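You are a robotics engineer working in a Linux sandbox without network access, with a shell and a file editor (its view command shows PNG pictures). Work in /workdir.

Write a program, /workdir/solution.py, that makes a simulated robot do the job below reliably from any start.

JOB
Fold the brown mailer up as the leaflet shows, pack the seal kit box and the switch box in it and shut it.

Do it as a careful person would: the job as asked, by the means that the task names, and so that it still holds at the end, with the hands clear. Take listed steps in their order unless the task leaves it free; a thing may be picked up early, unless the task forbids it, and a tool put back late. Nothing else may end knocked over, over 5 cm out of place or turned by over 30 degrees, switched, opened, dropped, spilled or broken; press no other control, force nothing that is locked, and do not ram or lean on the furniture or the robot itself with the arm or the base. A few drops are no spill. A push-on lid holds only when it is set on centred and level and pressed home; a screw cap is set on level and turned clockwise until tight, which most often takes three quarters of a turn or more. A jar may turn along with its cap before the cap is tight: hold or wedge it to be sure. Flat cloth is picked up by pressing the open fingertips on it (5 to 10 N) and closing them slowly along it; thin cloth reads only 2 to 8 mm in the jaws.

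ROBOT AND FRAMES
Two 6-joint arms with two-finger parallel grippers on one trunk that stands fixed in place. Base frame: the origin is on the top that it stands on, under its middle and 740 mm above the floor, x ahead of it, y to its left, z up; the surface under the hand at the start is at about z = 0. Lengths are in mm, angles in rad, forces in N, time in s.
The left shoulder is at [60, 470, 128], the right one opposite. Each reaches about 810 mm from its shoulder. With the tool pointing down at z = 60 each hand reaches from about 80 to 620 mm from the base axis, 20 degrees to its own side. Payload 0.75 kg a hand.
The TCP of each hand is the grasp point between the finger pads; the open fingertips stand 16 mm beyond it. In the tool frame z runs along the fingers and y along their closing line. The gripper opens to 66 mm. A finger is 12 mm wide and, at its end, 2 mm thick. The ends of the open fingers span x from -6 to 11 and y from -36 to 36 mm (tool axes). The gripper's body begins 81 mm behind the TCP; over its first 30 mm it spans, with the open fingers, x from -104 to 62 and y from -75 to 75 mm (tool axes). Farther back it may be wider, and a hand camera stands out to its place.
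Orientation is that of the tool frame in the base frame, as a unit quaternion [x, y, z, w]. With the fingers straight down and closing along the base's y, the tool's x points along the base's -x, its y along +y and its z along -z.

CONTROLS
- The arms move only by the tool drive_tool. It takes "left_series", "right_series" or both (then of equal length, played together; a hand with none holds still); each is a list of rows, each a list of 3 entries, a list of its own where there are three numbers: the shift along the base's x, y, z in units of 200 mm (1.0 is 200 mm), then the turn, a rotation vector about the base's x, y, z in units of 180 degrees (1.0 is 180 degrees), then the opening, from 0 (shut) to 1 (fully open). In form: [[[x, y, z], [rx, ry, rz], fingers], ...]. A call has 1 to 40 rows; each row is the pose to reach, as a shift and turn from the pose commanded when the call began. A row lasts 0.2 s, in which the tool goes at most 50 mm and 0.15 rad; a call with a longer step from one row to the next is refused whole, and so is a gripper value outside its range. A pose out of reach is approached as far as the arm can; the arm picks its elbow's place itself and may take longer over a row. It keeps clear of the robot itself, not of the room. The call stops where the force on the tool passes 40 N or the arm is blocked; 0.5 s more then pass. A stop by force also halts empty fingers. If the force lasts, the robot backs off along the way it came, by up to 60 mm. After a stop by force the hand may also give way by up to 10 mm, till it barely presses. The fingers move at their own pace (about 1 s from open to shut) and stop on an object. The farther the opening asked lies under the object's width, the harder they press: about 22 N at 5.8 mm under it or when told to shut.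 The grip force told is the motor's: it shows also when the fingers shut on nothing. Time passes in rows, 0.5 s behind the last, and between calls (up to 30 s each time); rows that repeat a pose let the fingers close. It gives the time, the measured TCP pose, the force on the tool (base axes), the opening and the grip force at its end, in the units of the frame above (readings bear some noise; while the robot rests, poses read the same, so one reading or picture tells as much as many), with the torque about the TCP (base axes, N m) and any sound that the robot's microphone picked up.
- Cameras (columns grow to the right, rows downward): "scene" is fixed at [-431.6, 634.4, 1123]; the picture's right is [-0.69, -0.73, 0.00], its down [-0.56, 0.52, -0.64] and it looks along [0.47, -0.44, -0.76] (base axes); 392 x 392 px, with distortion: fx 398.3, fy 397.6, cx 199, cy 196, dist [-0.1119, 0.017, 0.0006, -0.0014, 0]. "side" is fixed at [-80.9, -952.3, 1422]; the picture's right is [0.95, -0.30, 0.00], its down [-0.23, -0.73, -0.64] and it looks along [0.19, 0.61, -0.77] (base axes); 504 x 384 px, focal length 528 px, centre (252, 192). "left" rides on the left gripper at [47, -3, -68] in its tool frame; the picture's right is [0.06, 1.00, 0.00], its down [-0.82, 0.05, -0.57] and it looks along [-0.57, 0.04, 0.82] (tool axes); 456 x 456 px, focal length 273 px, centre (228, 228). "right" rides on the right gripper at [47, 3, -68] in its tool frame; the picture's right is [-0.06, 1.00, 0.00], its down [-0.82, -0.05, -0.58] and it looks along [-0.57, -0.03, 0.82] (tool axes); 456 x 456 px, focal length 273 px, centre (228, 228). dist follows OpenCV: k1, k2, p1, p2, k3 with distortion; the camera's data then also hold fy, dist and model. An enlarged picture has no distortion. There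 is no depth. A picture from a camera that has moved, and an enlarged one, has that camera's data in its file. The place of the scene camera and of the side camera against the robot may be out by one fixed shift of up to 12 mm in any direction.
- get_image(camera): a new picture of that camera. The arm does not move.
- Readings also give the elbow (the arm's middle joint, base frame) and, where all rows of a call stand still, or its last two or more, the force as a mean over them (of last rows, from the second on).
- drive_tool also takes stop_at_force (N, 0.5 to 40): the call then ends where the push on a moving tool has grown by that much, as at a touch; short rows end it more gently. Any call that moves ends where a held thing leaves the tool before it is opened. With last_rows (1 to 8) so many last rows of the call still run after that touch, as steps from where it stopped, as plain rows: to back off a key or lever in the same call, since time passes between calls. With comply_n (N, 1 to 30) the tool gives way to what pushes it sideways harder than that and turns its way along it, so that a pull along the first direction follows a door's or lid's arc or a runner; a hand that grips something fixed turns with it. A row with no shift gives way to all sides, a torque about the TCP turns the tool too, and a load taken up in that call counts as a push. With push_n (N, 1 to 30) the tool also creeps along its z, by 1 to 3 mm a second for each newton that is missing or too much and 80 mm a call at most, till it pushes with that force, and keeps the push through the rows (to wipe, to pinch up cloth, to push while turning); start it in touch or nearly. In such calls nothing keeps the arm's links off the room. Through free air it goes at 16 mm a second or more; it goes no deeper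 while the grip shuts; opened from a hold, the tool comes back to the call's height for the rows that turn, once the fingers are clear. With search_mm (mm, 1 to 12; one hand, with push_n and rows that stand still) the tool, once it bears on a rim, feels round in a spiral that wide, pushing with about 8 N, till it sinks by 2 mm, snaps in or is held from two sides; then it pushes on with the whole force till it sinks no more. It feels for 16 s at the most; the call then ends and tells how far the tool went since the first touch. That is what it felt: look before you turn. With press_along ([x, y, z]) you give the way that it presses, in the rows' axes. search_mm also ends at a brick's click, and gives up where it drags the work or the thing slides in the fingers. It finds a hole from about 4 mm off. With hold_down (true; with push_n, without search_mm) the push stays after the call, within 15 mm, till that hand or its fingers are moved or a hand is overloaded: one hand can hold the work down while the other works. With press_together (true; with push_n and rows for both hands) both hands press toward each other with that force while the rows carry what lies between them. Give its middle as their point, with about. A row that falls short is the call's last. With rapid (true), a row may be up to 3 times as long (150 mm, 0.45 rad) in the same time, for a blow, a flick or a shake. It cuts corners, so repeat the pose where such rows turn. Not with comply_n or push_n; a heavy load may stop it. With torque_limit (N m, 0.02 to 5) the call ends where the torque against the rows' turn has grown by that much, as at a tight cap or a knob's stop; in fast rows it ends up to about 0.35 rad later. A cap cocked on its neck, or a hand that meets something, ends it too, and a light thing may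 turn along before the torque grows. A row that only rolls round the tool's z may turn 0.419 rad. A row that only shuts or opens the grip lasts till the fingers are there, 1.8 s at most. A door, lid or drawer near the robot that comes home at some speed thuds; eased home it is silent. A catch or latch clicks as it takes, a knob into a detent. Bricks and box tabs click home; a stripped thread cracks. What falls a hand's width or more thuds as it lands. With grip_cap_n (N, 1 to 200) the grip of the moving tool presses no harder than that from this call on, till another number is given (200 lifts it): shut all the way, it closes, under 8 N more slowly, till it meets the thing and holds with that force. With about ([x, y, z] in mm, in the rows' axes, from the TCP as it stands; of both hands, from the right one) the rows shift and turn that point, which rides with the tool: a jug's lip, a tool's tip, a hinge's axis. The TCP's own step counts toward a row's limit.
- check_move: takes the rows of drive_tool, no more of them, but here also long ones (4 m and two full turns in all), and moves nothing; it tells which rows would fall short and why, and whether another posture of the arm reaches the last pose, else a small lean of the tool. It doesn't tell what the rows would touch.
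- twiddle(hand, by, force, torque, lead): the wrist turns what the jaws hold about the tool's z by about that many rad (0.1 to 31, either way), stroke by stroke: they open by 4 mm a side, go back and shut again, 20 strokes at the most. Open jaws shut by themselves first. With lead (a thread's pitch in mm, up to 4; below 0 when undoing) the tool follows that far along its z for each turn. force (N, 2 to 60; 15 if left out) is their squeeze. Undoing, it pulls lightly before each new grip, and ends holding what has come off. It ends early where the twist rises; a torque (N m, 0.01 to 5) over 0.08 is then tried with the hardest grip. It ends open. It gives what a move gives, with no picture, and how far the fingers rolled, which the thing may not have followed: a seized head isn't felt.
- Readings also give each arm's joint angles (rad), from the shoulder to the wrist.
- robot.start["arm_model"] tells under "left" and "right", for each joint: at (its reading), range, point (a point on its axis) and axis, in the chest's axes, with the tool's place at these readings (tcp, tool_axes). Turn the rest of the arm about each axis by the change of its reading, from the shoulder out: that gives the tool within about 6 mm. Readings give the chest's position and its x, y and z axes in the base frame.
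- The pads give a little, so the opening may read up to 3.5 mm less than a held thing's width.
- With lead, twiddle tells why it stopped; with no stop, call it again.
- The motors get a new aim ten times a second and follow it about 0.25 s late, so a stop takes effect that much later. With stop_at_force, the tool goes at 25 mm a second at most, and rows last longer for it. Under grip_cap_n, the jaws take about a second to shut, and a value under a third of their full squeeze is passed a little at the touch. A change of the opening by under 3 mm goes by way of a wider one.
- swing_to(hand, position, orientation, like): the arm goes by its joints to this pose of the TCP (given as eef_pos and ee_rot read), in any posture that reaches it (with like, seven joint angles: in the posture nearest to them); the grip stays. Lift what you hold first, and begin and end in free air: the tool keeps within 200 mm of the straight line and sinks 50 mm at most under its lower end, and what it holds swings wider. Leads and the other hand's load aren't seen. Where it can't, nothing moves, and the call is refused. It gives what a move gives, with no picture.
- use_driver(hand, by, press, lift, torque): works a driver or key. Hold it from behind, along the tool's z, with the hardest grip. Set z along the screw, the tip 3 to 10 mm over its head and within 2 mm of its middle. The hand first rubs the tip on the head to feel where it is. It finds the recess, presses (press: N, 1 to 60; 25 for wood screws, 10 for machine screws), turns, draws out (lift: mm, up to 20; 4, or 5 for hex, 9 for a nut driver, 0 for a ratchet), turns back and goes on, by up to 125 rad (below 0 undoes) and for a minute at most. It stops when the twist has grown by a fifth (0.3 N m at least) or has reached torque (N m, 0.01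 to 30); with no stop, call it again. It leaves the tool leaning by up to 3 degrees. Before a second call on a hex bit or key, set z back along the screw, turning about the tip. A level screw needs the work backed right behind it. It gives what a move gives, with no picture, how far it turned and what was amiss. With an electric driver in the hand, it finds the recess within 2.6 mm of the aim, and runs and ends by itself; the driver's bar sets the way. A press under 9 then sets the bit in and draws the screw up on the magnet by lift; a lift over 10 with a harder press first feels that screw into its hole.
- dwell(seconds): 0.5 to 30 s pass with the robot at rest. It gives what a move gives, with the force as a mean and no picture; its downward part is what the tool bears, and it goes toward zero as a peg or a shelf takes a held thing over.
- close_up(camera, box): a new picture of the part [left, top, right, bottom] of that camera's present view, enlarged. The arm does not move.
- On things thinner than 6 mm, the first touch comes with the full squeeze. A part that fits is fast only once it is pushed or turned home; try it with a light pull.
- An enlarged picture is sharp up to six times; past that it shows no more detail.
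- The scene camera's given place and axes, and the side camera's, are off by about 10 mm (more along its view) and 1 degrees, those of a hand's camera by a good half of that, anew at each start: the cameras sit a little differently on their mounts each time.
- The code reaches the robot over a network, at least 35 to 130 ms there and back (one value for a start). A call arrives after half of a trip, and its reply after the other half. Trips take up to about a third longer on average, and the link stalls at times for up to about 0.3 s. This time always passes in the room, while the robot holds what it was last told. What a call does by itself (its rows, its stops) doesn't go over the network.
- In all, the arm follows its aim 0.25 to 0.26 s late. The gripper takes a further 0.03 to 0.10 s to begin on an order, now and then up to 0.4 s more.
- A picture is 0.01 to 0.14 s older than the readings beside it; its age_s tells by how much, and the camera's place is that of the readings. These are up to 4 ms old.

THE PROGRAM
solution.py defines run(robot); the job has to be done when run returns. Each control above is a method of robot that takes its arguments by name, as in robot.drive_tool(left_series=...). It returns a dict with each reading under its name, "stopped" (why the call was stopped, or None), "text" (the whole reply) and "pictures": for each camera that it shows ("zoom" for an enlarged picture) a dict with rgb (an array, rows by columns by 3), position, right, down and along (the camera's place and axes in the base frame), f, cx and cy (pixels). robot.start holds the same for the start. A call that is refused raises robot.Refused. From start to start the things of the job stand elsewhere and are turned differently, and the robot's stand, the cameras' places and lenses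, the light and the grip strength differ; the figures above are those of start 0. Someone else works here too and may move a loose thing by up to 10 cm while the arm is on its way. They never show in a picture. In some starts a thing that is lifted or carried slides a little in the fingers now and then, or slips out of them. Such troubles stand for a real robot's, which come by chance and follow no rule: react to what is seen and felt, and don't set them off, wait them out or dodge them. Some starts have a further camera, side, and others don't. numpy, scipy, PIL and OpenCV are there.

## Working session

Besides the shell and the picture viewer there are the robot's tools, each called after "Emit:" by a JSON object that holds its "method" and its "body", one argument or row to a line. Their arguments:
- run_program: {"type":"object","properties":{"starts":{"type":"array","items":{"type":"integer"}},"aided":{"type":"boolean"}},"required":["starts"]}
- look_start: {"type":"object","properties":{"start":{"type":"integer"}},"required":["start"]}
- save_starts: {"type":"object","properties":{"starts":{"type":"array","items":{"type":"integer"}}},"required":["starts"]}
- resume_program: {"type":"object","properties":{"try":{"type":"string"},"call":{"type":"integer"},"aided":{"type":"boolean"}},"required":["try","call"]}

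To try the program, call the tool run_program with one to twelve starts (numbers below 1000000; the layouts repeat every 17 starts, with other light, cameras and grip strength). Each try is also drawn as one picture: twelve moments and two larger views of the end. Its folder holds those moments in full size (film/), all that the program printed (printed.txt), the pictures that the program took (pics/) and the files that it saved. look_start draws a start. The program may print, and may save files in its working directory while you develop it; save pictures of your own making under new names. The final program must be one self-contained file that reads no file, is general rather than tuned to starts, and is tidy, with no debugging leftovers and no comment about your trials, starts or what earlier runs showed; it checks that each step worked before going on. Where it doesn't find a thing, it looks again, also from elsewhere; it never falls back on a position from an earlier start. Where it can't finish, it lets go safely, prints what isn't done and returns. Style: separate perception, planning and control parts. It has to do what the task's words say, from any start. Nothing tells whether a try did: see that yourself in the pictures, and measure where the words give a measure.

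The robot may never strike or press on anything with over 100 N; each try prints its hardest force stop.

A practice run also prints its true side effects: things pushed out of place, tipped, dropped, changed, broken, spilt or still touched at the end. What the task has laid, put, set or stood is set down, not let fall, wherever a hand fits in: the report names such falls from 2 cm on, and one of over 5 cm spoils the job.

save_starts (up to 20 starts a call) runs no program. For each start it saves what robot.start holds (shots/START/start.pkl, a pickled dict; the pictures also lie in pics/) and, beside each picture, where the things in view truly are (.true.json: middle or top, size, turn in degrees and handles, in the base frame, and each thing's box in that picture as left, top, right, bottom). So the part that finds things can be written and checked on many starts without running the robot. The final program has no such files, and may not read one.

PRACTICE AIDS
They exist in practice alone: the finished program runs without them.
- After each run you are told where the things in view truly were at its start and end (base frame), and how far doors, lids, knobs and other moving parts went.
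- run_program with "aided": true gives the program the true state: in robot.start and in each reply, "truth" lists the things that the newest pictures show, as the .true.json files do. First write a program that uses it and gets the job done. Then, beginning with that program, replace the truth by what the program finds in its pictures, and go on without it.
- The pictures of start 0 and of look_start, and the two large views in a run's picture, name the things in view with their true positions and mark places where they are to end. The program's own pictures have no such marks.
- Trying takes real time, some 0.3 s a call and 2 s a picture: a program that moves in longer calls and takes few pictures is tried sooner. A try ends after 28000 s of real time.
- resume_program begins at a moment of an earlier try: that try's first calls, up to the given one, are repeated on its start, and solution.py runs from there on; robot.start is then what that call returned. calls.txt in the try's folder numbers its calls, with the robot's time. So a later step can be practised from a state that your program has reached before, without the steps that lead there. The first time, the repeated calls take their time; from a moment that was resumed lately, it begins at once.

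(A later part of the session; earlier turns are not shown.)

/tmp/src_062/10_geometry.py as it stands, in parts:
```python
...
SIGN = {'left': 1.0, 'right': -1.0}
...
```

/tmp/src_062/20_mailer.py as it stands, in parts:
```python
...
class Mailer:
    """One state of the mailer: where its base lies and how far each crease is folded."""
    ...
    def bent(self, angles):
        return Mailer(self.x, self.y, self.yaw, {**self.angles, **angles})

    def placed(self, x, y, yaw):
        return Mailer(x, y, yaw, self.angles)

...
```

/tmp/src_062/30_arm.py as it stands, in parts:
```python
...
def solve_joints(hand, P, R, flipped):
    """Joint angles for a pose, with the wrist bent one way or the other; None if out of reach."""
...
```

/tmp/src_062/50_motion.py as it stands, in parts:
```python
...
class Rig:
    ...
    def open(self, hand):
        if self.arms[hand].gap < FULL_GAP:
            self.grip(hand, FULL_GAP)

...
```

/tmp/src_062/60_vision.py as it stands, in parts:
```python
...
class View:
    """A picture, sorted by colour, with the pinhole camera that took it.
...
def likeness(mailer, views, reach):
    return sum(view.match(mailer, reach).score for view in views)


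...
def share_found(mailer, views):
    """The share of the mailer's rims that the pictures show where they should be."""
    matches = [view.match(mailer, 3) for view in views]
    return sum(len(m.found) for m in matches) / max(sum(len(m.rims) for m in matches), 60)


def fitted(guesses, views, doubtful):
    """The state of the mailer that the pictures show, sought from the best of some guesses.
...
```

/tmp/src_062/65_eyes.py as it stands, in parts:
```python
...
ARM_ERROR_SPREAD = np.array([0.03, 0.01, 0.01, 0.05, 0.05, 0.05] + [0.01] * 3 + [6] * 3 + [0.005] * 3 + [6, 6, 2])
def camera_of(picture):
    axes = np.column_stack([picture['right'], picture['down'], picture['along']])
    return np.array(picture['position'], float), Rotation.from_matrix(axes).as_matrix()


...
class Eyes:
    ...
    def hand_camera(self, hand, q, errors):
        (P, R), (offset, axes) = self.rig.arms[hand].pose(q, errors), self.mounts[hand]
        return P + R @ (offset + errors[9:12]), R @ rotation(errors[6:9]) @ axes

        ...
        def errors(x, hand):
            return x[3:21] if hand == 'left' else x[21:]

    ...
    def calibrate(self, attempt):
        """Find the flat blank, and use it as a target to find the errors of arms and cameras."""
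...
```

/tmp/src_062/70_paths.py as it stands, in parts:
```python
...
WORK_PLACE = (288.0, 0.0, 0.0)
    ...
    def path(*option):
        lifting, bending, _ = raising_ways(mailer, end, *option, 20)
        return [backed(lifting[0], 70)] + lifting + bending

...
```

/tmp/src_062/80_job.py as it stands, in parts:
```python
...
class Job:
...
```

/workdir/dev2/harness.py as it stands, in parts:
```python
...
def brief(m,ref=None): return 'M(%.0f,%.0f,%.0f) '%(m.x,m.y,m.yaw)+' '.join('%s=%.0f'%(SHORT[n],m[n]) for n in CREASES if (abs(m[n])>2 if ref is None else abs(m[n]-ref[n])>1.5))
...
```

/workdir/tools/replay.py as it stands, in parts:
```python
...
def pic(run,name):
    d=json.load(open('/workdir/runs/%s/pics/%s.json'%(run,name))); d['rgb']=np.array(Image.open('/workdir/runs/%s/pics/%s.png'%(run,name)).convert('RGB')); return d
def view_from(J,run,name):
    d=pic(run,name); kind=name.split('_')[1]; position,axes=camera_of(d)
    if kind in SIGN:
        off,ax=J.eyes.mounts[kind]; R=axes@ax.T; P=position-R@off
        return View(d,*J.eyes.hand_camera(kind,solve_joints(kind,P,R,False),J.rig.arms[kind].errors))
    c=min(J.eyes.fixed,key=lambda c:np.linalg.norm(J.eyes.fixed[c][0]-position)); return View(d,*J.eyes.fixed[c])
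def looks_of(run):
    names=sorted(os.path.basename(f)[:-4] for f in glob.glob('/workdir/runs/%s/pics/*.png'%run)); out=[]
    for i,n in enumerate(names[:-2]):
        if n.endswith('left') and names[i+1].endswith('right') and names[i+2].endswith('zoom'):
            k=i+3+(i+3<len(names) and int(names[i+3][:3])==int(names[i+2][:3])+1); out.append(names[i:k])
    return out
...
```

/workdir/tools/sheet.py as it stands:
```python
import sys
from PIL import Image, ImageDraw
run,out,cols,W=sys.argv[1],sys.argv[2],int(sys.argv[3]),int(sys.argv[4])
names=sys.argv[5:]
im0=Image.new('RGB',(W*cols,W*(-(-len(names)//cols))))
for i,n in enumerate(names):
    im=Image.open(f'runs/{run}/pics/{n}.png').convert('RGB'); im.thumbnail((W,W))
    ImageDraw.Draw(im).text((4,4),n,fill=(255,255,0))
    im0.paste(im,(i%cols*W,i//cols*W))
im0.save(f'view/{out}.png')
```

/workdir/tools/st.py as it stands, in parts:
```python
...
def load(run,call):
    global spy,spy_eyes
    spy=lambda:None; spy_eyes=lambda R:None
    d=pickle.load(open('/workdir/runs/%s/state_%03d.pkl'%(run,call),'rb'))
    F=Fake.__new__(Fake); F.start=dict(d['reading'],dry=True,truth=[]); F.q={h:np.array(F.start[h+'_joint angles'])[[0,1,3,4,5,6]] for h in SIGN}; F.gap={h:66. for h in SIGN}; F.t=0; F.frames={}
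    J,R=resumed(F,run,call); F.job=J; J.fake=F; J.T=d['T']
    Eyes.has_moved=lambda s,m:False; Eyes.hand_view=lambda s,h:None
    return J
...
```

```bash
cd /workdir && cat > tools/recal.py <<'E'
# J=recal(run): the job with the calibration that an unaided run had, made again from its pictures (cached)
exec(open('/workdir/tools/replay.py').read())
def names_of(run): return sorted((os.path.basename(f)[:-4] for f in glob.glob('/workdir/runs/%s/pics/*.png'%run)),key=lambda n:int(n.split('_')[0]))
def recal(run):
    class R: pass
    R.start=pickle.load(open('/workdir/shots/%s/start.pkl'%run.split('start')[1],'rb'))
    J=Job(R); cache='/tmp/st/cal_%s.pkl'%run
    if os.path.exists(cache):
        e,J.eyes.fixed,J.mailer,J.planner.table=pickle.load(open(cache,'rb'))
        for h in SIGN: J.rig.arms[h].errors=e[h]
        return J
    names=[n for n in names_of(run) if int(n.split('_')[0])>0]; E=J.eyes; Q={}
    def hand_view(hand):
        assert names[0].endswith(hand),(names[0],hand)
        d=pic(run,names.pop(0)); position,axes=camera_of(d); off,ax=E.mounts[hand]; Rr=axes@ax.T
        Q[hand]=solve_joints(hand,position-Rr@off,Rr,False)
        return View(d,*E.hand_camera(hand,Q[hand],J.rig.arms[hand].errors))
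    def fixed_view(name,points=None):
        assert names[0].endswith('zoom'); return View(pic(run,names.pop(0)),*E.fixed[name])
    def postures(hand,blank,count):
        n=0
        while names[n].endswith(hand): n+=1
        return range(n)
    E.hand_view,E.fixed_view,E.calibration_postures=hand_view,fixed_view,postures
    J.rig.joints=lambda h:Q[h]; J.rig.open=J.rig.rise=J.rig.travel_to=lambda *a:None
    J.mailer,_=E.calibrate(0)
    pickle.dump(({h:a.errors for h,a in J.rig.arms.items()},E.fixed,J.mailer,J.planner.table),open(cache,'wb'))
    return recal(run)
E
cat > /tmp/t.py <<'E'
exec(open('/workdir/tools/recal.py').read())
run='063_start913370'; J=recal(run); print(brief(J.mailer), J.eyes.fixed.keys())
L=[l for l in looks_of(run) if int(l[0][:3])>260]
for l in L: print(l)
E
OMP_NUM_THREADS=1 python3 /tmp/t.py
```

```text
M(151,117,17)  dict_keys(['scene', 'side'])
['269_left', '272_right', '273_zoom', '274_zoom']
['304_left', '308_right', '309_zoom', '310_zoom']
['331_left', '334_right', '335_zoom', '336_zoom']
['366_left', '369_right', '370_zoom', '371_zoom']
['391_left', '397_right', '398_zoom', '399_zoom']
['424_left', '428_right', '429_zoom', '430_zoom']
['455_left', '459_right', '460_zoom', '461_zoom']
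['484_left', '489_right', '490_zoom', '491_zoom']
['514_left', '518_right', '519_zoom', '520_zoom']
['546_left', '550_right', '551_zoom', '552_zoom']
['575_left', '579_right', '580_zoom', '581_zoom']
['607_left', '611_right', '612_zoom', '613_zoom']
```

```bash
cd /workdir && cat > /tmp/t.py <<'E'
exec(open('/workdir/tools/recal.py').read())
run='063_start913370'; J=recal(run)
L=[l for l in looks_of(run) if int(l[0][:3])>260]
V=lambda l:[view_from(J,run,n) for n in l]
m=J.mailer
def go(k,exps,doubt):
    global m
    g=[]
    for a,p in exps:
        x=(g or [m])[0].bent(a); g.insert(0,x.placed(*p) if p else x)
    v=V(L[k]); 
    for x in g+[m]:
        r=fitted([x],v,doubt); print('     ',brief(r),'%.0f %.2f'%(likeness(r,v,4),share_found(r,v)))
    m=fitted(g+[m],v,doubt); print(L[k][0],brief(m),'%.2f'%share_found(m,v))
go(0,[({},(130,0,17))],[])
for ear in ('left back ear','right back ear'): print(ear,brief(fitted([m],V(L[1]),[ear])))
E
OMP_NUM_THREADS=1 python3 /tmp/t.py; python3 tools/sheet.py 063_start913370 ear 4 380 273_zoom 309_zoom 335_zoom 370_zoom 391_left 397_right 398_zoom 399_zoom
```

```text
      M(144,20,16) li=-2 ri=-2 565 0.85
      M(144,20,16) li=-2 ri=-2 564 0.85
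269_left M(144,20,16) li=-2 ri=-2 0.85
left back ear M(148,8,16) lbe=30 li=-3
right back ear M(148,8,16) lbe=5 li=-3
```

View /workdir/view/ear.png

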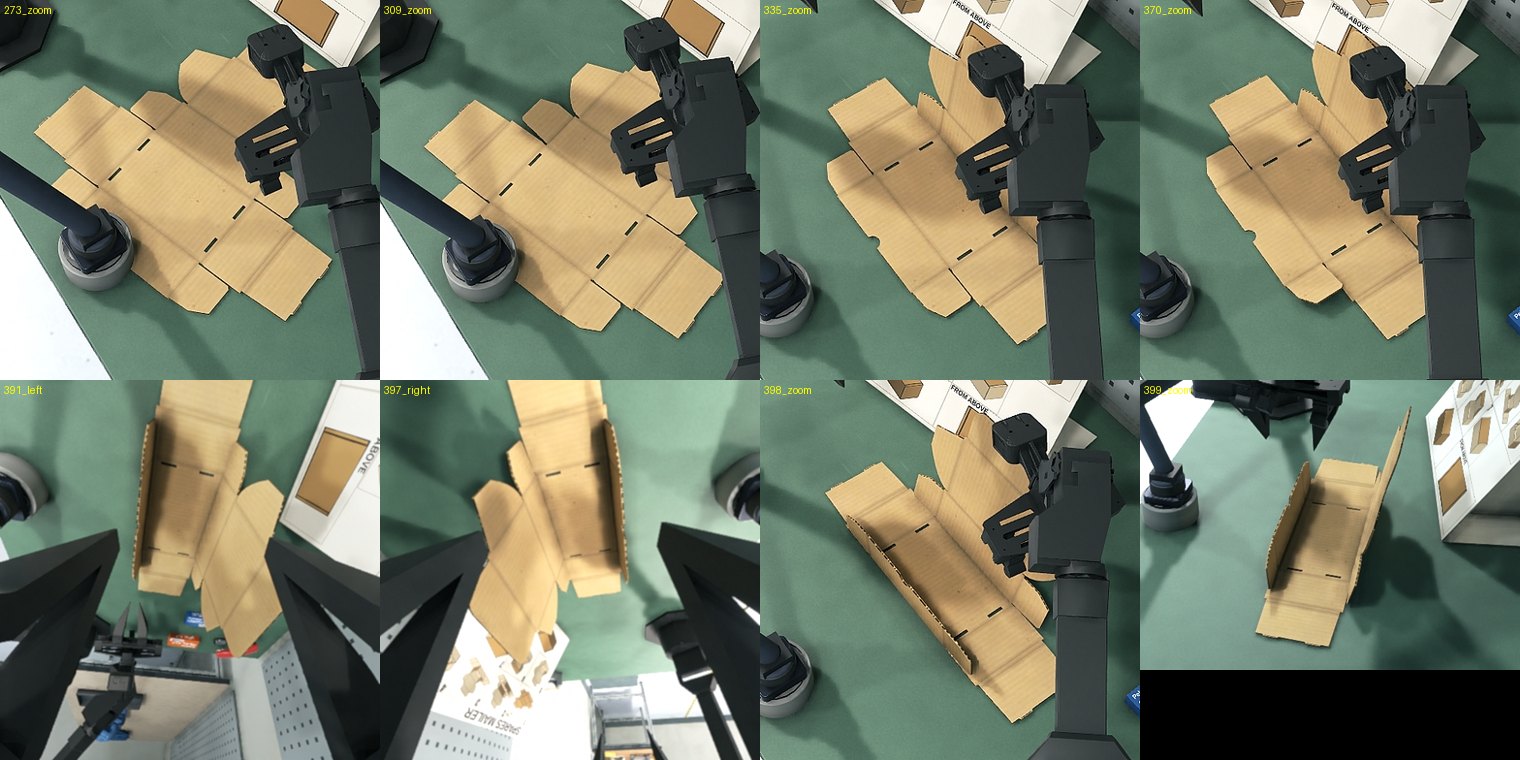

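```bash
cd /workdir && cat > /tmp/t.py <<'E'
exec(open('/workdir/tools/recal.py').read())
run='063_start913370'; J=recal(run)
L=[l for l in looks_of(run) if int(l[0][:3])>260]
V=lambda l:[view_from(J,run,n) for n in l]
m=J.mailer
def go(k,exps,doubt,verbose=False):
    global m
    g=[]
    for a,p in exps:
        x=(g or [m])[0].bent(a); g.insert(0,x.placed(*p) if p else x)
    v=V(L[k]); 
    if verbose:
      for x in g+[m]:
        r=fitted([x],v,doubt); print('     ',brief(r),'%.0f %.2f'%(likeness(r,v,4),share_found(r,v)))
    m=fitted(g+[m],v,doubt); print(L[k][0],brief(m),'%.0f %.2f'%(likeness(m,v,4),share_found(m,v)))
go(0,[({},(130,0,17))],[])
go(1,[({'left back ear':22},None)],['left back ear'])
go(2,[({'back':25,'left back ear':20},None),({'back':85,'left back ear':0},WORK_PLACE)],['back','left back ear','right back ear'])
go(3,[({'right front ear':22},None)],['right front ear'])
go(4,[({'front':25,'right front ear':20},None),({'front':85,'right front ear':0},WORK_PLACE)],['front','left front ear','right front ear'],True)
v=V(L[4])
for a in range(0,136,6):
    s=m.bent({'left front ear':a}); print(a,[int(likeness(s,[x],6)) for x in v],int(likeness(s,v,6)))
go(5,[({'left back ear':78},None)],['left back ear'])
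go(6,[({'right back ear':78},None)],['right back ear'])
go(7,[({'right front ear':78},None)],['right front ear'])
v=V(L[7])
for a in range(0,136,12):
    s=m.bent({'left front ear':a}); print(a,[int(likeness(s,[x],6)) for x in v],int(likeness(s,v,6)))
E
OMP_NUM_THREADS=1 python3 /tmp/t.py
```

```text
269_left M(144,20,16) li=-2 ri=-2 565 0.85
304_left M(148,8,16) lbe=30 li=-3 531 0.83
331_left M(289,0,-0) ba=84 tu=2 li=-2 rbe=-4 553 0.80
366_left M(291,10,-2) ba=81 li=-3 rbe=-5 rfe=20 365 0.72
      M(287,4,0) ba=77 fr=84 lbe=2 li=-2 rbe=-5 rfe=2 709 0.79
      M(287,4,0) ba=77 fr=84 lbe=3 li=-2 rbe=-5 rfe=2 715 0.79
      M(287,4,0) ba=77 fr=84 lbe=2 li=-2 rbe=-5 rfe=2 715 0.79
391_left M(287,4,0) ba=77 fr=84 lbe=2 li=-2 rbe=-5 rfe=2 709 0.79
0 [172, 167, 228, 199] 767
6 [163, 155, 222, 188] 729
12 [155, 149, 220, 172] 698
18 [151, 146, 218, 169] 685
24 [149, 148, 218, 167] 683
30 [146, 147, 217, 167] 678
36 [148, 151, 216, 171] 687
42 [147, 151, 215, 170] 684
48 [145, 150, 215, 171] 681
54 [144, 150, 214, 172] 682
60 [145, 151, 214, 172] 683
66 [147, 150, 214, 173] 687
72 [146, 151, 215, 174] 688
78 [145, 151, 216, 176] 690
84 [146, 152, 219, 177] 696
90 [147, 148, 214, 179] 689
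96 [144, 150, 215, 176] 685
102 [138, 157, 222, 180] 699
108 [138, 157, 221, 187] 704
114 [138, 156, 219, 188] 703
120 [139, 154, 219, 189] 703
126 [139, 153, 219, 187] 700
132 [141, 152, 220, 185] 700
424_left M(287,3,-0) ba=75 li=-2 fr=84 lbe=76 li=-2 rbe=-6 rfe=2 834 0.82
455_left M(287,3,0) ba=76 li=-2 fr=84 lbe=76 li=-3 rbe=77 rfe=2 878 0.85
484_left M(286,4,0) ba=76 li=-3 fr=82 lbe=76 li=-3 rbe=76 rfe=80 937 0.87
0 [201, 238, 288, 272] 1000
12 [183, 216, 280, 247] 928
24 [177, 214, 277, 239] 909
36 [173, 218, 275, 242] 911
48 [169, 217, 273, 244] 905
60 [169, 218, 273, 244] 905
72 [172, 218, 273, 246] 911
84 [173, 221, 278, 250] 922
96 [169, 218, 274, 253] 916
108 [164, 226, 278, 259] 929
120 [165, 222, 275, 262] 926
132 [166, 220, 277, 258] 923
```

```bash
cd /workdir && cat > /tmp/t2.py <<'E'
exec(open('/workdir/tools/recal.py').read())
run='063_start913370'; J=recal(run)
L=[l for l in looks_of(run) if int(l[0][:3])>260]
rng=np.random.default_rng(int(sys.argv[1]))
e0={h:J.rig.arms[h].errors.copy() for h in SIGN}; f0=dict(J.eyes.fixed)
V=lambda l:[view_from(J,run,n) for n in l]
def go(k,exps,doubt):
    global m
    g=[]
    for a,p in exps:
        x=(g or [m])[0].bent(a); g.insert(0,x.placed(*p) if p else x)
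    v=V(L[k]); 
    m=fitted(g+[m],v,doubt); print('  ',L[k][0],brief(m),'%.0f %.2f'%(likeness(m,v,4),share_found(m,v)),flush=True)
for t in range(5):
    print(t)
    for h in SIGN: J.rig.arms[h].errors=e0[h]+rng.normal(size=18)*ARM_ERROR_SPREAD*0.015
    J.eyes.fixed={c:(p+rng.normal(size=3)*.5,a) for c,(p,a) in f0.items()}
    m=Mailer(148,8,16,{'left back ear':30})
    go(2,[({'back':25,'left back ear':20},None),({'back':85,'left back ear':0},WORK_PLACE)],['back','left back ear','right back ear'])
    go(3,[({'right front ear':22},None)],['right front ear'])
    go(4,[({'front':25,'right front ear':20},None),({'front':85,'right front ear':0},WORK_PLACE)],['front','left front ear','right front ear'])
E
export OMP_NUM_THREADS=1; python3 /tmp/t2.py 1 > /tmp/a.txt & python3 /tmp/t2.py 2 > /tmp/b.txt; wait; cat /tmp/a.txt /tmp/b.txt; sed -n 355,375p runs/063_start913370/calls.txt | tr '\n' ';'; cat runs/063_start913370/pics/39{1_left,7_right,8_zoom}.json
```

```text
0
   331_left M(289,0,-0) ba=84 li=-2 rbe=-5 534 0.78
   366_left M(291,10,-2) ba=81 li=-3 rbe=-6 rfe=19 367 0.72
   391_left M(287,4,0) ba=77 fr=84 rbe=-5 rfe=2 708 0.79
1
   331_left M(289,-0,-0) ba=84 tu=2 li=-2 rbe=-4 539 0.79
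   366_left M(292,10,-2) ba=81 li=-2 li=-3 rbe=-5 rfe=20 342 0.70
   391_left M(287,4,0) ba=77 fr=84 lbe=2 li=-2 rbe=-5 rfe=2 702 0.78
2
   331_left M(289,0,-0) ba=84 li=-2 rbe=-4 544 0.79
   366_left M(292,10,-2) ba=81 li=-3 rbe=-4 rfe=20 366 0.72
   391_left M(287,4,0) ba=77 fr=84 lbe=2 li=-2 rbe=-4 rfe=3 695 0.79
3
   331_left M(289,1,0) ba=83 tu=2 lbe=2 lfe=2 rw=2 rbe=-5 546 0.80
   366_left M(291,11,-2) ba=81 rbe=-5 rfe=20 360 0.72
   391_left M(287,4,0) ba=77 fr=84 lbe=2 rbe=-5 rfe=2 698 0.79
4
   331_left M(289,0,-0) ba=83 lbe=2 rbe=-4 550 0.79
   366_left M(292,11,-2) ba=81 rbe=-5 rfe=20 338 0.70
   391_left M(288,4,-0) ba=74 li=4 fr=83 lw=3 lfe=112 rw=3 rfe=3 574 0.75
0
   331_left M(288,1,-0) ba=84 rbe=-5 524 0.79
   366_left M(291,11,-2) ba=81 li=-2 rbe=-6 rfe=19 370 0.73
   391_left M(287,5,0) ba=77 fr=84 rbe=-6 rfe=2 704 0.80
1
   331_left M(288,0,0) ba=84 tu=2 lo=2 li=-2 rbe=-5 549 0.80
   366_left M(291,10,-2) ba=81 li=-3 rbe=-6 rfe=20 370 0.72
   391_left M(287,4,0) ba=77 fr=84 lbe=2 li=-2 rbe=-5 rfe=2 704 0.80
2
   331_left M(288,0,-0) ba=83 lbe=2 rw=2 rbe=-4 545 0.78
   366_left M(291,11,-2) ba=81 rbe=-4 rfe=20 348 0.70
   391_left M(287,4,0) ba=78 fr=84 rbe=-5 rfe=2 698 0.79
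3
   331_left M(289,0,-0) ba=84 tu=2 li=-2 rbe=-5 537 0.79
   366_left M(291,10,-2) ba=81 li=-3 rbe=-5 rfe=20 353 0.72
   391_left M(287,4,0) ba=77 fr=84 lbe=2 li=-2 rbe=-5 rfe=2 707 0.79
4
   331_left M(288,-0,-0) ba=84 tu=2 fr=3 lo=2 li=-3 rbe=-4 537 0.79
   366_left M(291,10,-2) ba=82 li=-2 li=-3 rbe=-5 rfe=19 397 0.74
   391_left M(287,4,0) ba=77 fr=83 lbe=2 li=-3 rbe=-6 rfe=2 702 0.79
355 538.7 s close_up;356 538.7 s close_up;357 546.7 s drive_tool;358 548.1 s swing_to;359 548.2 s close_up;360 548.2 s close_up;361 550.9 s drive_tool;362 551.6 s drive_tool;363 553.5 s swing_to;364 554.4 s swing_to;365 554.5 s close_up;366 554.5 s close_up;367 556.6 s drive_tool;368 558.5 s drive_tool;369 563.1 s drive_tool;370 566.5 s drive_tool;371 585.0 s dwell;372 587.4 s drive_tool;373 589.1 s drive_tool;374 590.5 s drive_tool;375 592.2 s drive_tool;{"position": [258.1, 242.5, 389.0], "right": [0.9645, 0.2551, -0.0669], "down": [0.2283, -0.6806, 0.6962], "along": [0.1321, -0.6868, -0.7148], "f": 272.8, "cx": 228.0, "cy": 228.0, "age_s": 0.029}{"position": [257.7, -234.6, 387.2], "right": [-0.9705, 0.2398, 0.0244], "down": [0.1798, 0.6527, 0.736], "along": [0.1606, 0.7187, -0.6765], "f": 272.8, "cx": 228.0, "cy": 228.0, "age_s": 0.045}{"position": [-146.5, -526.9, 1169.4], "right": [0.8071, -0.5905, 0.0], "down": [-0.471, -0.6438, -0.6031], "along": [0.3561, 0.4868, -0.7977], "f": 915.0, "cx": 161.8, "cy": 106.2, "age_s": 0.017}
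```

```bash
cd /workdir && python3 tools/sheet.py 063_start702881 slip 5 300 704_right 711_right 716_right 722_right 734_right 737_right 757_right 760_right 779_right 782_right 795_right 817_right 837_right 840_right 851_zoom; sed -n 660,740p runs/063_start702881/calls.txt | tr '\n' ';' | sed 's/ s / /g'
```

```text
660 1053.8 drive_tool;661 1055.3 drive_tool;662 1057.0 drive_tool;663 1058.5 drive_tool;664 1059.7 dwell;665 1059.8 get_image;666 1061.5 dwell;667 1061.6 get_image;668 1063.1 swing_to;669 1064.9 swing_to;670 1066.0 swing_to;671 1067.2 dwell;672 1067.3 get_image;673 1067.3 close_up;674 1067.4 close_up;675 1069.6 swing_to;676 1070.8 dwell;677 1070.8 get_image;678 1072.8 swing_to;679 1074.0 dwell;680 1074.0 get_image;681 1076.3 drive_tool;682 1078.5 drive_tool;683 1080.6 drive_tool;684 1081.3 swing_to;685 1082.1 swing_to;686 1083.9 drive_tool;687 1085.2 drive_tool;688 1086.2 drive_tool;689 1087.4 dwell;690 1087.5 get_image;691 1089.0 swing_to;692 1090.7 drive_tool;693 1091.9 dwell;694 1092.0 get_image;695 1092.0 close_up;696 1092.1 close_up;697 1094.3 swing_to;698 1095.5 dwell;699 1095.5 get_image;700 1097.4 swing_to;701 1098.5 dwell;702 1098.6 get_image;703 1101.0 drive_tool;704 1103.1 drive_tool;705 1105.5 drive_tool;706 1106.3 swing_to;707 1107.1 swing_to;708 1108.8 drive_tool;709 1110.2 drive_tool;710 1111.2 drive_tool;711 1112.4 dwell;712 1112.4 get_image;713 1113.9 swing_to;714 1115.6 drive_tool;715 1116.8 dwell;716 1116.8 get_image;717 1116.9 close_up;718 1117.0 close_up;719 1119.3 swing_to;720 1120.4 dwell;721 1120.5 get_image;722 1122.4 swing_to;723 1123.5 dwell;724 1123.6 get_image;725 1125.4 drive_tool;726 1126.8 drive_tool;727 1127.7 drive_tool;728 1128.9 dwell;729 1129.0 get_image;730 1130.5 swing_to;731 1131.6 dwell;732 1131.7 get_image;733 1131.8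 close_up;734 1131.9 close_up;735 1134.1 swing_to;736 1135.2 dwell;737 1135.3 get_image;738 1136.7 swing_to;739 1137.8 swing_to;740 1139.1 swing_to;
```

View /workdir/view/slip.png

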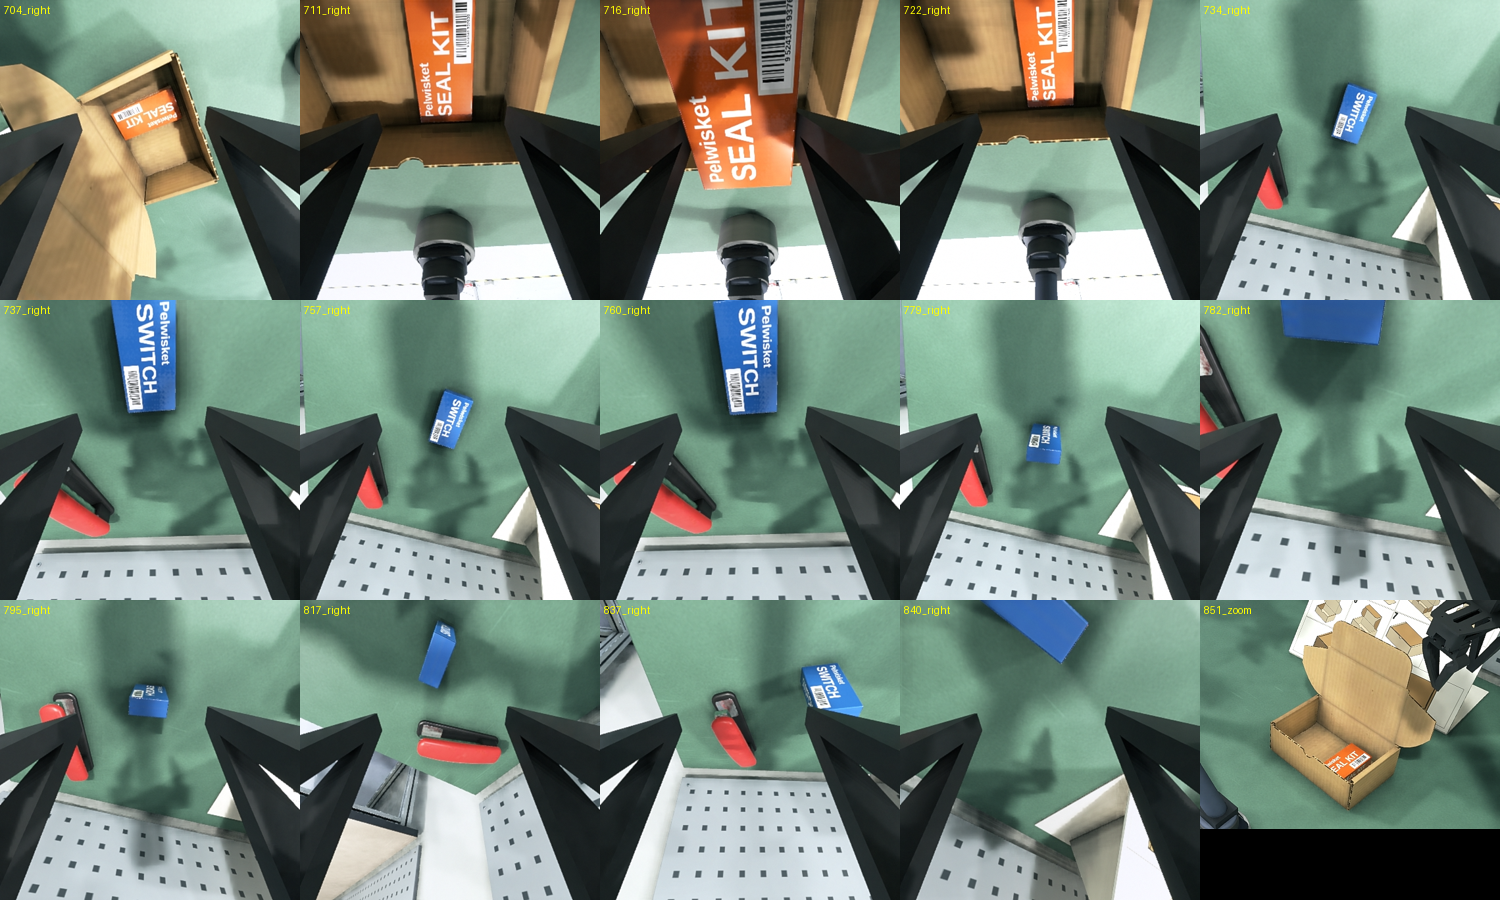

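```bash
cd /workdir && cat tools/looks.py tools/boxes.py tools/ed.py; cat dev2/harness.py
```

```text
# refit saved looks with the current src: python tools/looks.py 'runs/050_start4[346]'
import sys,glob,pickle
exec(open('/workdir/tools/st.py').read())
from multiprocessing import Pool
def err(m,t):
    e={SHORT[n]:(round(m[n]),round(t[n])) for n in CREASES if abs(m[n]-t[n])>(13 if n[-3:] in('top','ner','ear') else 6)}
    if np.hypot(m.x-t.x,m.y-t.y)>9 or abs(wrapped(m.yaw-t.yaw))>2: e['pos']=(round(m.x-t.x),round(m.y-t.y),round(m.yaw-t.yaw))
    return e
def one(f):
    d=pickle.load(open(f,'rb')); V=views_of(d); t=Mailer(*d['truth']); old=Mailer(*d['fit'])
    D=d['doubtful']; D=['front']+D if len(D)==2 and 'inner' in D[1] else D
    m=fitted([Mailer(*g) for g in d['guesses']],V,D)
    return f,err(old,t),err(m,t),share_found(old,V),share_found(m,V)
fs=sorted(sum([glob.glob('/workdir/'+p+'/look_*.pkl') for p in sys.argv[1:]],[]))
with Pool(2) as P: R=P.map(one,fs,1)
for f,a,b,s0,s1 in R:
    if a or b or s1<.7: print(f[14:],'old',a,'new',b,'%.2f'%s1)
print(len(R),'looks; shares',np.percentile([r[4] for r in R],[0,5,50]).round(2).tolist())
# refit saved box pictures with fit_box of src; lists errors (mailer-frame offset removed roughly)
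exec(open('/workdir/tools/st.py').read())
BROWNVOTE=float(os.environ.get('BV',-0.2))
from multiprocessing import Pool
def one(f):
    d=pickle.load(open(f,'rb')); t=d['truth']
    if not t: return None
    D=os.path.dirname(f); n=int(f[-7:-4]); S=sorted(glob.glob(D+'/state_*.pkl')); S=[x for x in S if int(x[-7:-4])<=n] or S[:1]
    m=Mailer(*pickle.load(open(S[-1],'rb'))['mailer'])
    b=fit_box(Box(*d['guess']),views_of(d)[0],m)
    return (f.split('runs/')[1],d['guess'][0],d['guess'][4],None if b is None else (b.x-t['centre'][0],b.y-t['centre'][1],wrapped(b.yaw-t['yaw'],180)))
F=sorted(sum([glob.glob('/workdir/runs/%s*/box_*.pkl'%r) for r in sys.argv[2:]],[]))
with Pool(2) as p: R=[r for r in p.map(one,F) if r]
pickle.dump(R,open('/tmp/boxes_%s.pkl'%sys.argv[1],'wb'))
for r in R:
    if r[3] is None or np.hypot(*r[3][:2])>11 or abs(r[3][2])>4: print(r[0],r[1][:4],'%.0f'%r[2],r[3] and np.round(r[3],0))
print(len(R))
import os; os.chdir('/workdir/src')
def sub(f,a,b,n=1):
    f=[x for x in os.listdir('.') if x.startswith(str(f))][0]
    s=open(f).read(); assert s.count(a)==n,(f,a,s.count(a)); open(f,'w').write(s.replace(a,b))
def block(f,start,end,new):
    f=[x for x in os.listdir('.') if x.startswith(str(f))][0]
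    s=open(f).read(); assert s.count(start)==1,(f,start,s.count(start)); i=s.index(start); j=s.index(end,i+len(start)) if end else len(s); open(f,'w').write(s[:i]+new+s[j:])

# ---- practice harness
import pickle,os,time,sys
np.set_printoptions(precision=1,suppress=True,linewidth=200)
TRUTH_NAME={'back':'back wall','front':'front wall','lid':'lid','tuck':'tuck flap'}
for _n in SIGN: TRUTH_NAME.update({_n+' wing':_n+' lid wing',_n+' back ear':_n+' back ear',_n+' front ear':_n+' front ear',_n+' outer':_n+' outer wall',_n+' top':_n+' wall top',_n+' inner':_n+' inner wall'})
SHORT={n:''.join(w[0] for w in n.split()) if ' ' in n else n[:2] for n in CREASES}
def log(*a):
    with open('log.txt','a') as f: f.write(' '.join(map(str,a))+'\n')
def things(r):
    t=r.get('truth') or []
    if isinstance(t,dict): t=t['things']
    return {x['name'].replace('brown mailer ',''):x for x in t}
def brief(m,ref=None): return 'M(%.0f,%.0f,%.0f) '%(m.x,m.y,m.yaw)+' '.join('%s=%.0f'%(SHORT[n],m[n]) for n in CREASES if (abs(m[n])>2 if ref is None else abs(m[n]-ref[n])>1.5))
class Proxy:
    """counts calls, keeps the newest truth"""
    def __init__(s,robot): s.robot=robot; s.n=0; s.start=robot.start; s.Refused=robot.Refused; s.T={}; s.note(robot.start); s.dry=bool(robot.start.get('dry')); s.shown=None
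    def note(s,r):
        T=things(r); s.T.update(T); s.fresh=set(T)
    def __getattr__(s,k):
        f=getattr(s.robot,k)
        def call(**kw):
            s.n+=1
            r=f(**kw); s.note(r); return r
        return call
    def truth(s):
        T=s.T; t=T['brown mailer']; A={n:T[k]['now'] for n,k in TRUTH_NAME.items() if k in T}; yaw=t['yaw']+90
        m=Mailer(*t['centre'][:2],yaw,A); a=[];b=[]
        for n,(u,v) in CENTRE.items():
            k=TRUTH_NAME.get(n,'brown mailer')
            if k in s.fresh and t['tilt']<1.5: a.append(Mailer(0,0,0,A).point(n,u,v)[:2]); b.append(T[k]['centre'][:2])
        if len(a)>5:
            a=np.array(a); b=np.array(b,float); a0=a-a.mean(0); b0=b-b.mean(0); th=np.arctan2((a0[:,0]*b0[:,1]-a0[:,1]*b0[:,0]).sum(),(a0*b0).sum())
            c=b.mean(0)-rot_z(th)[:2,:2]@a.mean(0)
            if abs(wrapped(np.degrees(th)-yaw))<1: m=m.placed(*c,np.degrees(th))
        return m
CENTRE={'base':(0,0),'back':(95.5,0),'lid':(189.6,0),'tuck':(279.7,0),'front':(-95,0)}
for _n,_s in SIGN.items(): CENTRE.update({_n+' outer':(0,132.4*_s),_n+' top':(0,169.9*_s),_n+' inner':(0,206.5*_s),_n+' wing':(189.6,112.5*_s),_n+' back ear':(94.2,122.6*_s),_n+' front ear':(-94.2,122.6*_s)})
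def spy():
    call=Rig.call
    def logged(s,control,hands=(),loose=False,**kw):
        why=''
        try: call(s,control,hands,loose,**kw)
        except Refusal as e: s.robot.n-=1; why=' MISHAP %s %s %s'%(e,np.round(s.joints(hands[0]),2).tolist() if hands else '',np.round(kw.get('like',0),2).tolist()); raise
        except Mishap as e: why=' MISHAP %s'%e; raise
        finally:
            r=s.reading; R=s.robot; txt=''
            for h in hands:
                a=s.arms[h]; P,Q=a.pose(s.joints(h)); P0,Q0=a.pose(a.q)
                txt+=' %s e%.0f/%.0f F%s g%.1f/%.0f'%(h[0],np.linalg.norm(P-P0),np.degrees(np.linalg.norm(rotvec(Q.T@Q0))),str(np.round(r[h+'_wrist_force']).astype(int)).replace('  ',' '),r[h+'_finger_gap'],r[h+'_grip_force'])
            if 'brown mailer' in R.T and not R.dry:
                m=R.truth(); t=R.T['brown mailer']; txt+=' '+brief(m,R.shown)+(' tilt%d z%d'%(t['tilt'],t['centre'][2]) if t['tilt']>1.5 or t['centre'][2]>3 else ''); R.shown=m
            ex=[l for l in r['text'].split('\n') if l and not l.startswith(('left_','right_','chest','time','stops so')) and 'joints allow' not in l]
            log('%d %.0fs %s%s%s%s'%(R.n,r['time'],control[:2],txt,why,' NOTE %s'%str(ex)[:200] if ex else ''))
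    Rig.call=logged
    choose=Planner.choose
    def chosen(s,options,path_of,touched=(),beside_other=False):
        t=time.process_time(); p=choose(s,options,path_of,touched,beside_other)
        if sys._getframe(2).f_code.co_name=='starting_place': return p
        W=s.margins(p.hand,path_of(*p.option),p.flipped,touched,s.other_arm(p.hand) if beside_other else None)
        log('  plan',str([o if not isinstance(o,list) else [np.round(b[1:4]).tolist() for b in o] for o in p.option]).replace('np.float64','')[:130],'flip' if p.flipped else '','%.0f'%p.margin,{k:int(v) for k,v in sorted(W.items(),key=lambda t:t[1]) if v<15},'%.1fs'%(time.process_time()-t)); return p
    Planner.choose=chosen
def which():
    return int(os.environ['DRY']) if 'DRY' in os.environ else int(os.getcwd().split('start')[-1])
def diff(m,t,tol=3.5): return 'd(%.1f,%.1f,%.1f) '%(m.x-t.x,m.y-t.y,wrapped(m.yaw-t.yaw))+' '.join('%s=%.0f/%.0f'%(SHORT[n],m[n],t[n]) for n in CREASES if abs(m[n]-t[n])>tol)
print=log
_vinit=View.__init__
def _keep(s,picture,position,axes):
    _vinit(s,picture,position,axes); s.picture=picture
View.__init__=_keep
def pack_views(views): return [dict(png=cv2.imencode('.png',v.picture['rgb'])[1],f=v.f,c=v.centre,position=v.position,axes=v.axes) for v in views]
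def state(m): return (m.x,m.y,m.yaw,m.angles)
def snap(s,m,half=170,at=(0,0,50)):
    if not s.rig.robot.dry:
        for c in s.fixed: s.fixed_view(c,m.at(*at)+cuboid((-half*.6,half*.6),(-half*.6,half*.6),(-40,40)))
Eyes.snap=snap
def spy_eyes(R):
    global fitted
    fit=fitted
    def fitted(guesses,views,doubtful):
        t=time.process_time(); m=fit(guesses,views,doubtful); T=R.truth() if R.T else m
        log('  look',brief(m),'|',diff(m,T),'share %.2f %.1fs'%(share_found(m,views),time.process_time()-t))
        pickle.dump(dict(views=pack_views(views),guesses=[state(g) for g in guesses],doubtful=list(doubtful),truth=state(T),fit=state(m)),open('look_%03d.pkl'%R.n,'wb')); return m
    cal=Eyes.calibrate
    def calibrate(s,attempt):
        t=time.process_time(); m,views=cal(s,attempt); T=R.truth() if R.T else m
        log('  calibrated',brief(m),'|',diff(m,T),list(s.fixed),'%.0fs'%(time.process_time()-t),[np.degrees(a.errors[:6]).round(1) for a in s.rig.arms.values()])
        pickle.dump(dict(views=pack_views(views),blank=state(m),truth=state(T),T=R.T,errors={h:a.errors for h,a in s.rig.arms.items()}),open('calib.pkl','wb')); return m,views
    Eyes.calibrate=calibrate
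    global fit_box
    fb=fit_box
    def fit_box(guess,view,mailer):
        b=fb(guess,view,mailer); t=R.T.get(guess.name)
        log('  box',guess.name,b and '(%.0f,%.0f,%.0f)'%b[1:4],t and b and 'd(%.1f,%.1f,%.1f)'%(b.x-t['centre'][0],b.y-t['centre'][1],wrapped(b.yaw-t['yaw'],180)) or t and t['centre'])
        pickle.dump(dict(views=pack_views([view]),guess=tuple(guess),truth=t),open('box_%03d.pkl'%R.n,'wb')); return b
    global is_elsewhere
    ie=is_elsewhere
    def is_elsewhere(m,views):
        r=ie(m,views)
        if r: log('  ELSEWHERE',brief(m)); pickle.dump(dict(views=pack_views(views),guess=state(m)),open('else_%03d.pkl'%R.n,'wb'))
        return r
class Enough(Exception): pass
def spy_steps(R,until=None):
    att=Job.attempt
    def attempt(s,step):
        if until and until in step.name: raise Enough
        log('#### %s at call %d'%(step.name,R.n)); keep(s,R); att(s,step)
    Job.attempt=attempt
def dry_eyes(R):
    Eyes.has_moved=lambda s,m:False; Eyes.hand_view=lambda s,h:None; Eyes.fixed_view=lambda s,n,p=None:None
    global fitted,share_found,fit_box,spot_box
    fitted=lambda g,v,d:g[0]; share_found=lambda m,v:1; fit_box=lambda g,v,m:g
    def spot_box(name,views,cells,floor):
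        t=R.T[name]; return TB[0].boxes.get(name) or Box(name,*t['centre'][:2],t['yaw'],0.)
    TB=[]
    def calibrate(s,attempt):
        m=R.truth(); s.survey(0); t=Table.__new__(Table); t.top=(t.CELLS[...,0]>-45).astype(np.uint8); t.heights=np.zeros(t.top.shape); t.boxes={}; L=R.T.get('mailer leaflet')
        if L:
            d=(t.CELLS-L['centre'])@yawed(L['yaw']); t.heights=np.where((abs(d[...,0])<210)&(abs(d[...,1])<97),np.minimum(265,(d[...,1]+100)*2.6),0)
        t.update(); s.planner.table=t; TB.append(t)
        for h in SIGN:
            for q in s.calibration_postures(h,m,14): s.rig.travel_to(h,q,None)
            s.rig.rise(h,.1)
        return m,[]
    Eyes.calibrate=calibrate
def keep(J,R):
    if R.dry: return
    t=J.planner.table
    pickle.dump(dict(arms={h:dict(vars(a)) for h,a in J.rig.arms.items()},eyes={k:v for k,v in vars(J.eyes).items() if k in('whole','fixed','mounts')},mailer=state(J.mailer),table=(t.top,t.heights,{k:tuple(b) for k,b in t.boxes.items()}),reading={k:v for k,v in J.rig.reading.items() if k!='pictures'},T=R.T),open('state_%03d.pkl'%R.n,'wb'))
def resumed(robot,run,call):
    '''the job as it stood at that call of that try'''
    spy(); d=pickle.load(open('/workdir/runs/%s/state_%03d.pkl'%(run,call),'rb')); R=Proxy(robot); R.n=call; R.T={**d['T'],**R.T}
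    R.start=d['reading']; J=Job.__new__(Job); J.rig=Rig(R); J.planner=J.rig.planner; J.guesses=[]; J.cramped=False; J.mailer=Mailer(*d['mailer'])
    for h,a in J.rig.arms.items():
        vars(a).update(d['arms'][h])
        if isinstance(a.commanded,tuple): a.commanded=solve_joints(h,*a.commanded,a.q[4]<0)
    J.eyes=Eyes.__new__(Eyes); vars(J.eyes).update(d['eyes'],rig=J.rig,planner=J.planner)
    t=J.planner.table=Table.__new__(Table); t.top,t.heights,b=d['table']; t.boxes={k:Box(*v) for k,v in b.items()}; t.update()
    spy_eyes(R); return J,R
def guarded(f):
    try: f(); log('DONE')
    except Enough: log('ENOUGH')
    except (Mishap,Unfinished) as e: log('FAILED',e)
    except Exception:
        import traceback; log('CRASH',traceback.format_exc())
def go_on(robot,run,call,until=None):
    J,R=resumed(robot,run,call); spy_steps(R,until); guarded(J.work); return J,R
def staged(robot,until=None):
    spy(); R=Proxy(robot); J=Job(R)
    if R.dry: robot.job=J; dry_eyes(R)
    spy_eyes(R) if not R.dry else None
    spy_steps(R,until)
    guarded(lambda:(J.get_ready(),J.work()))
```

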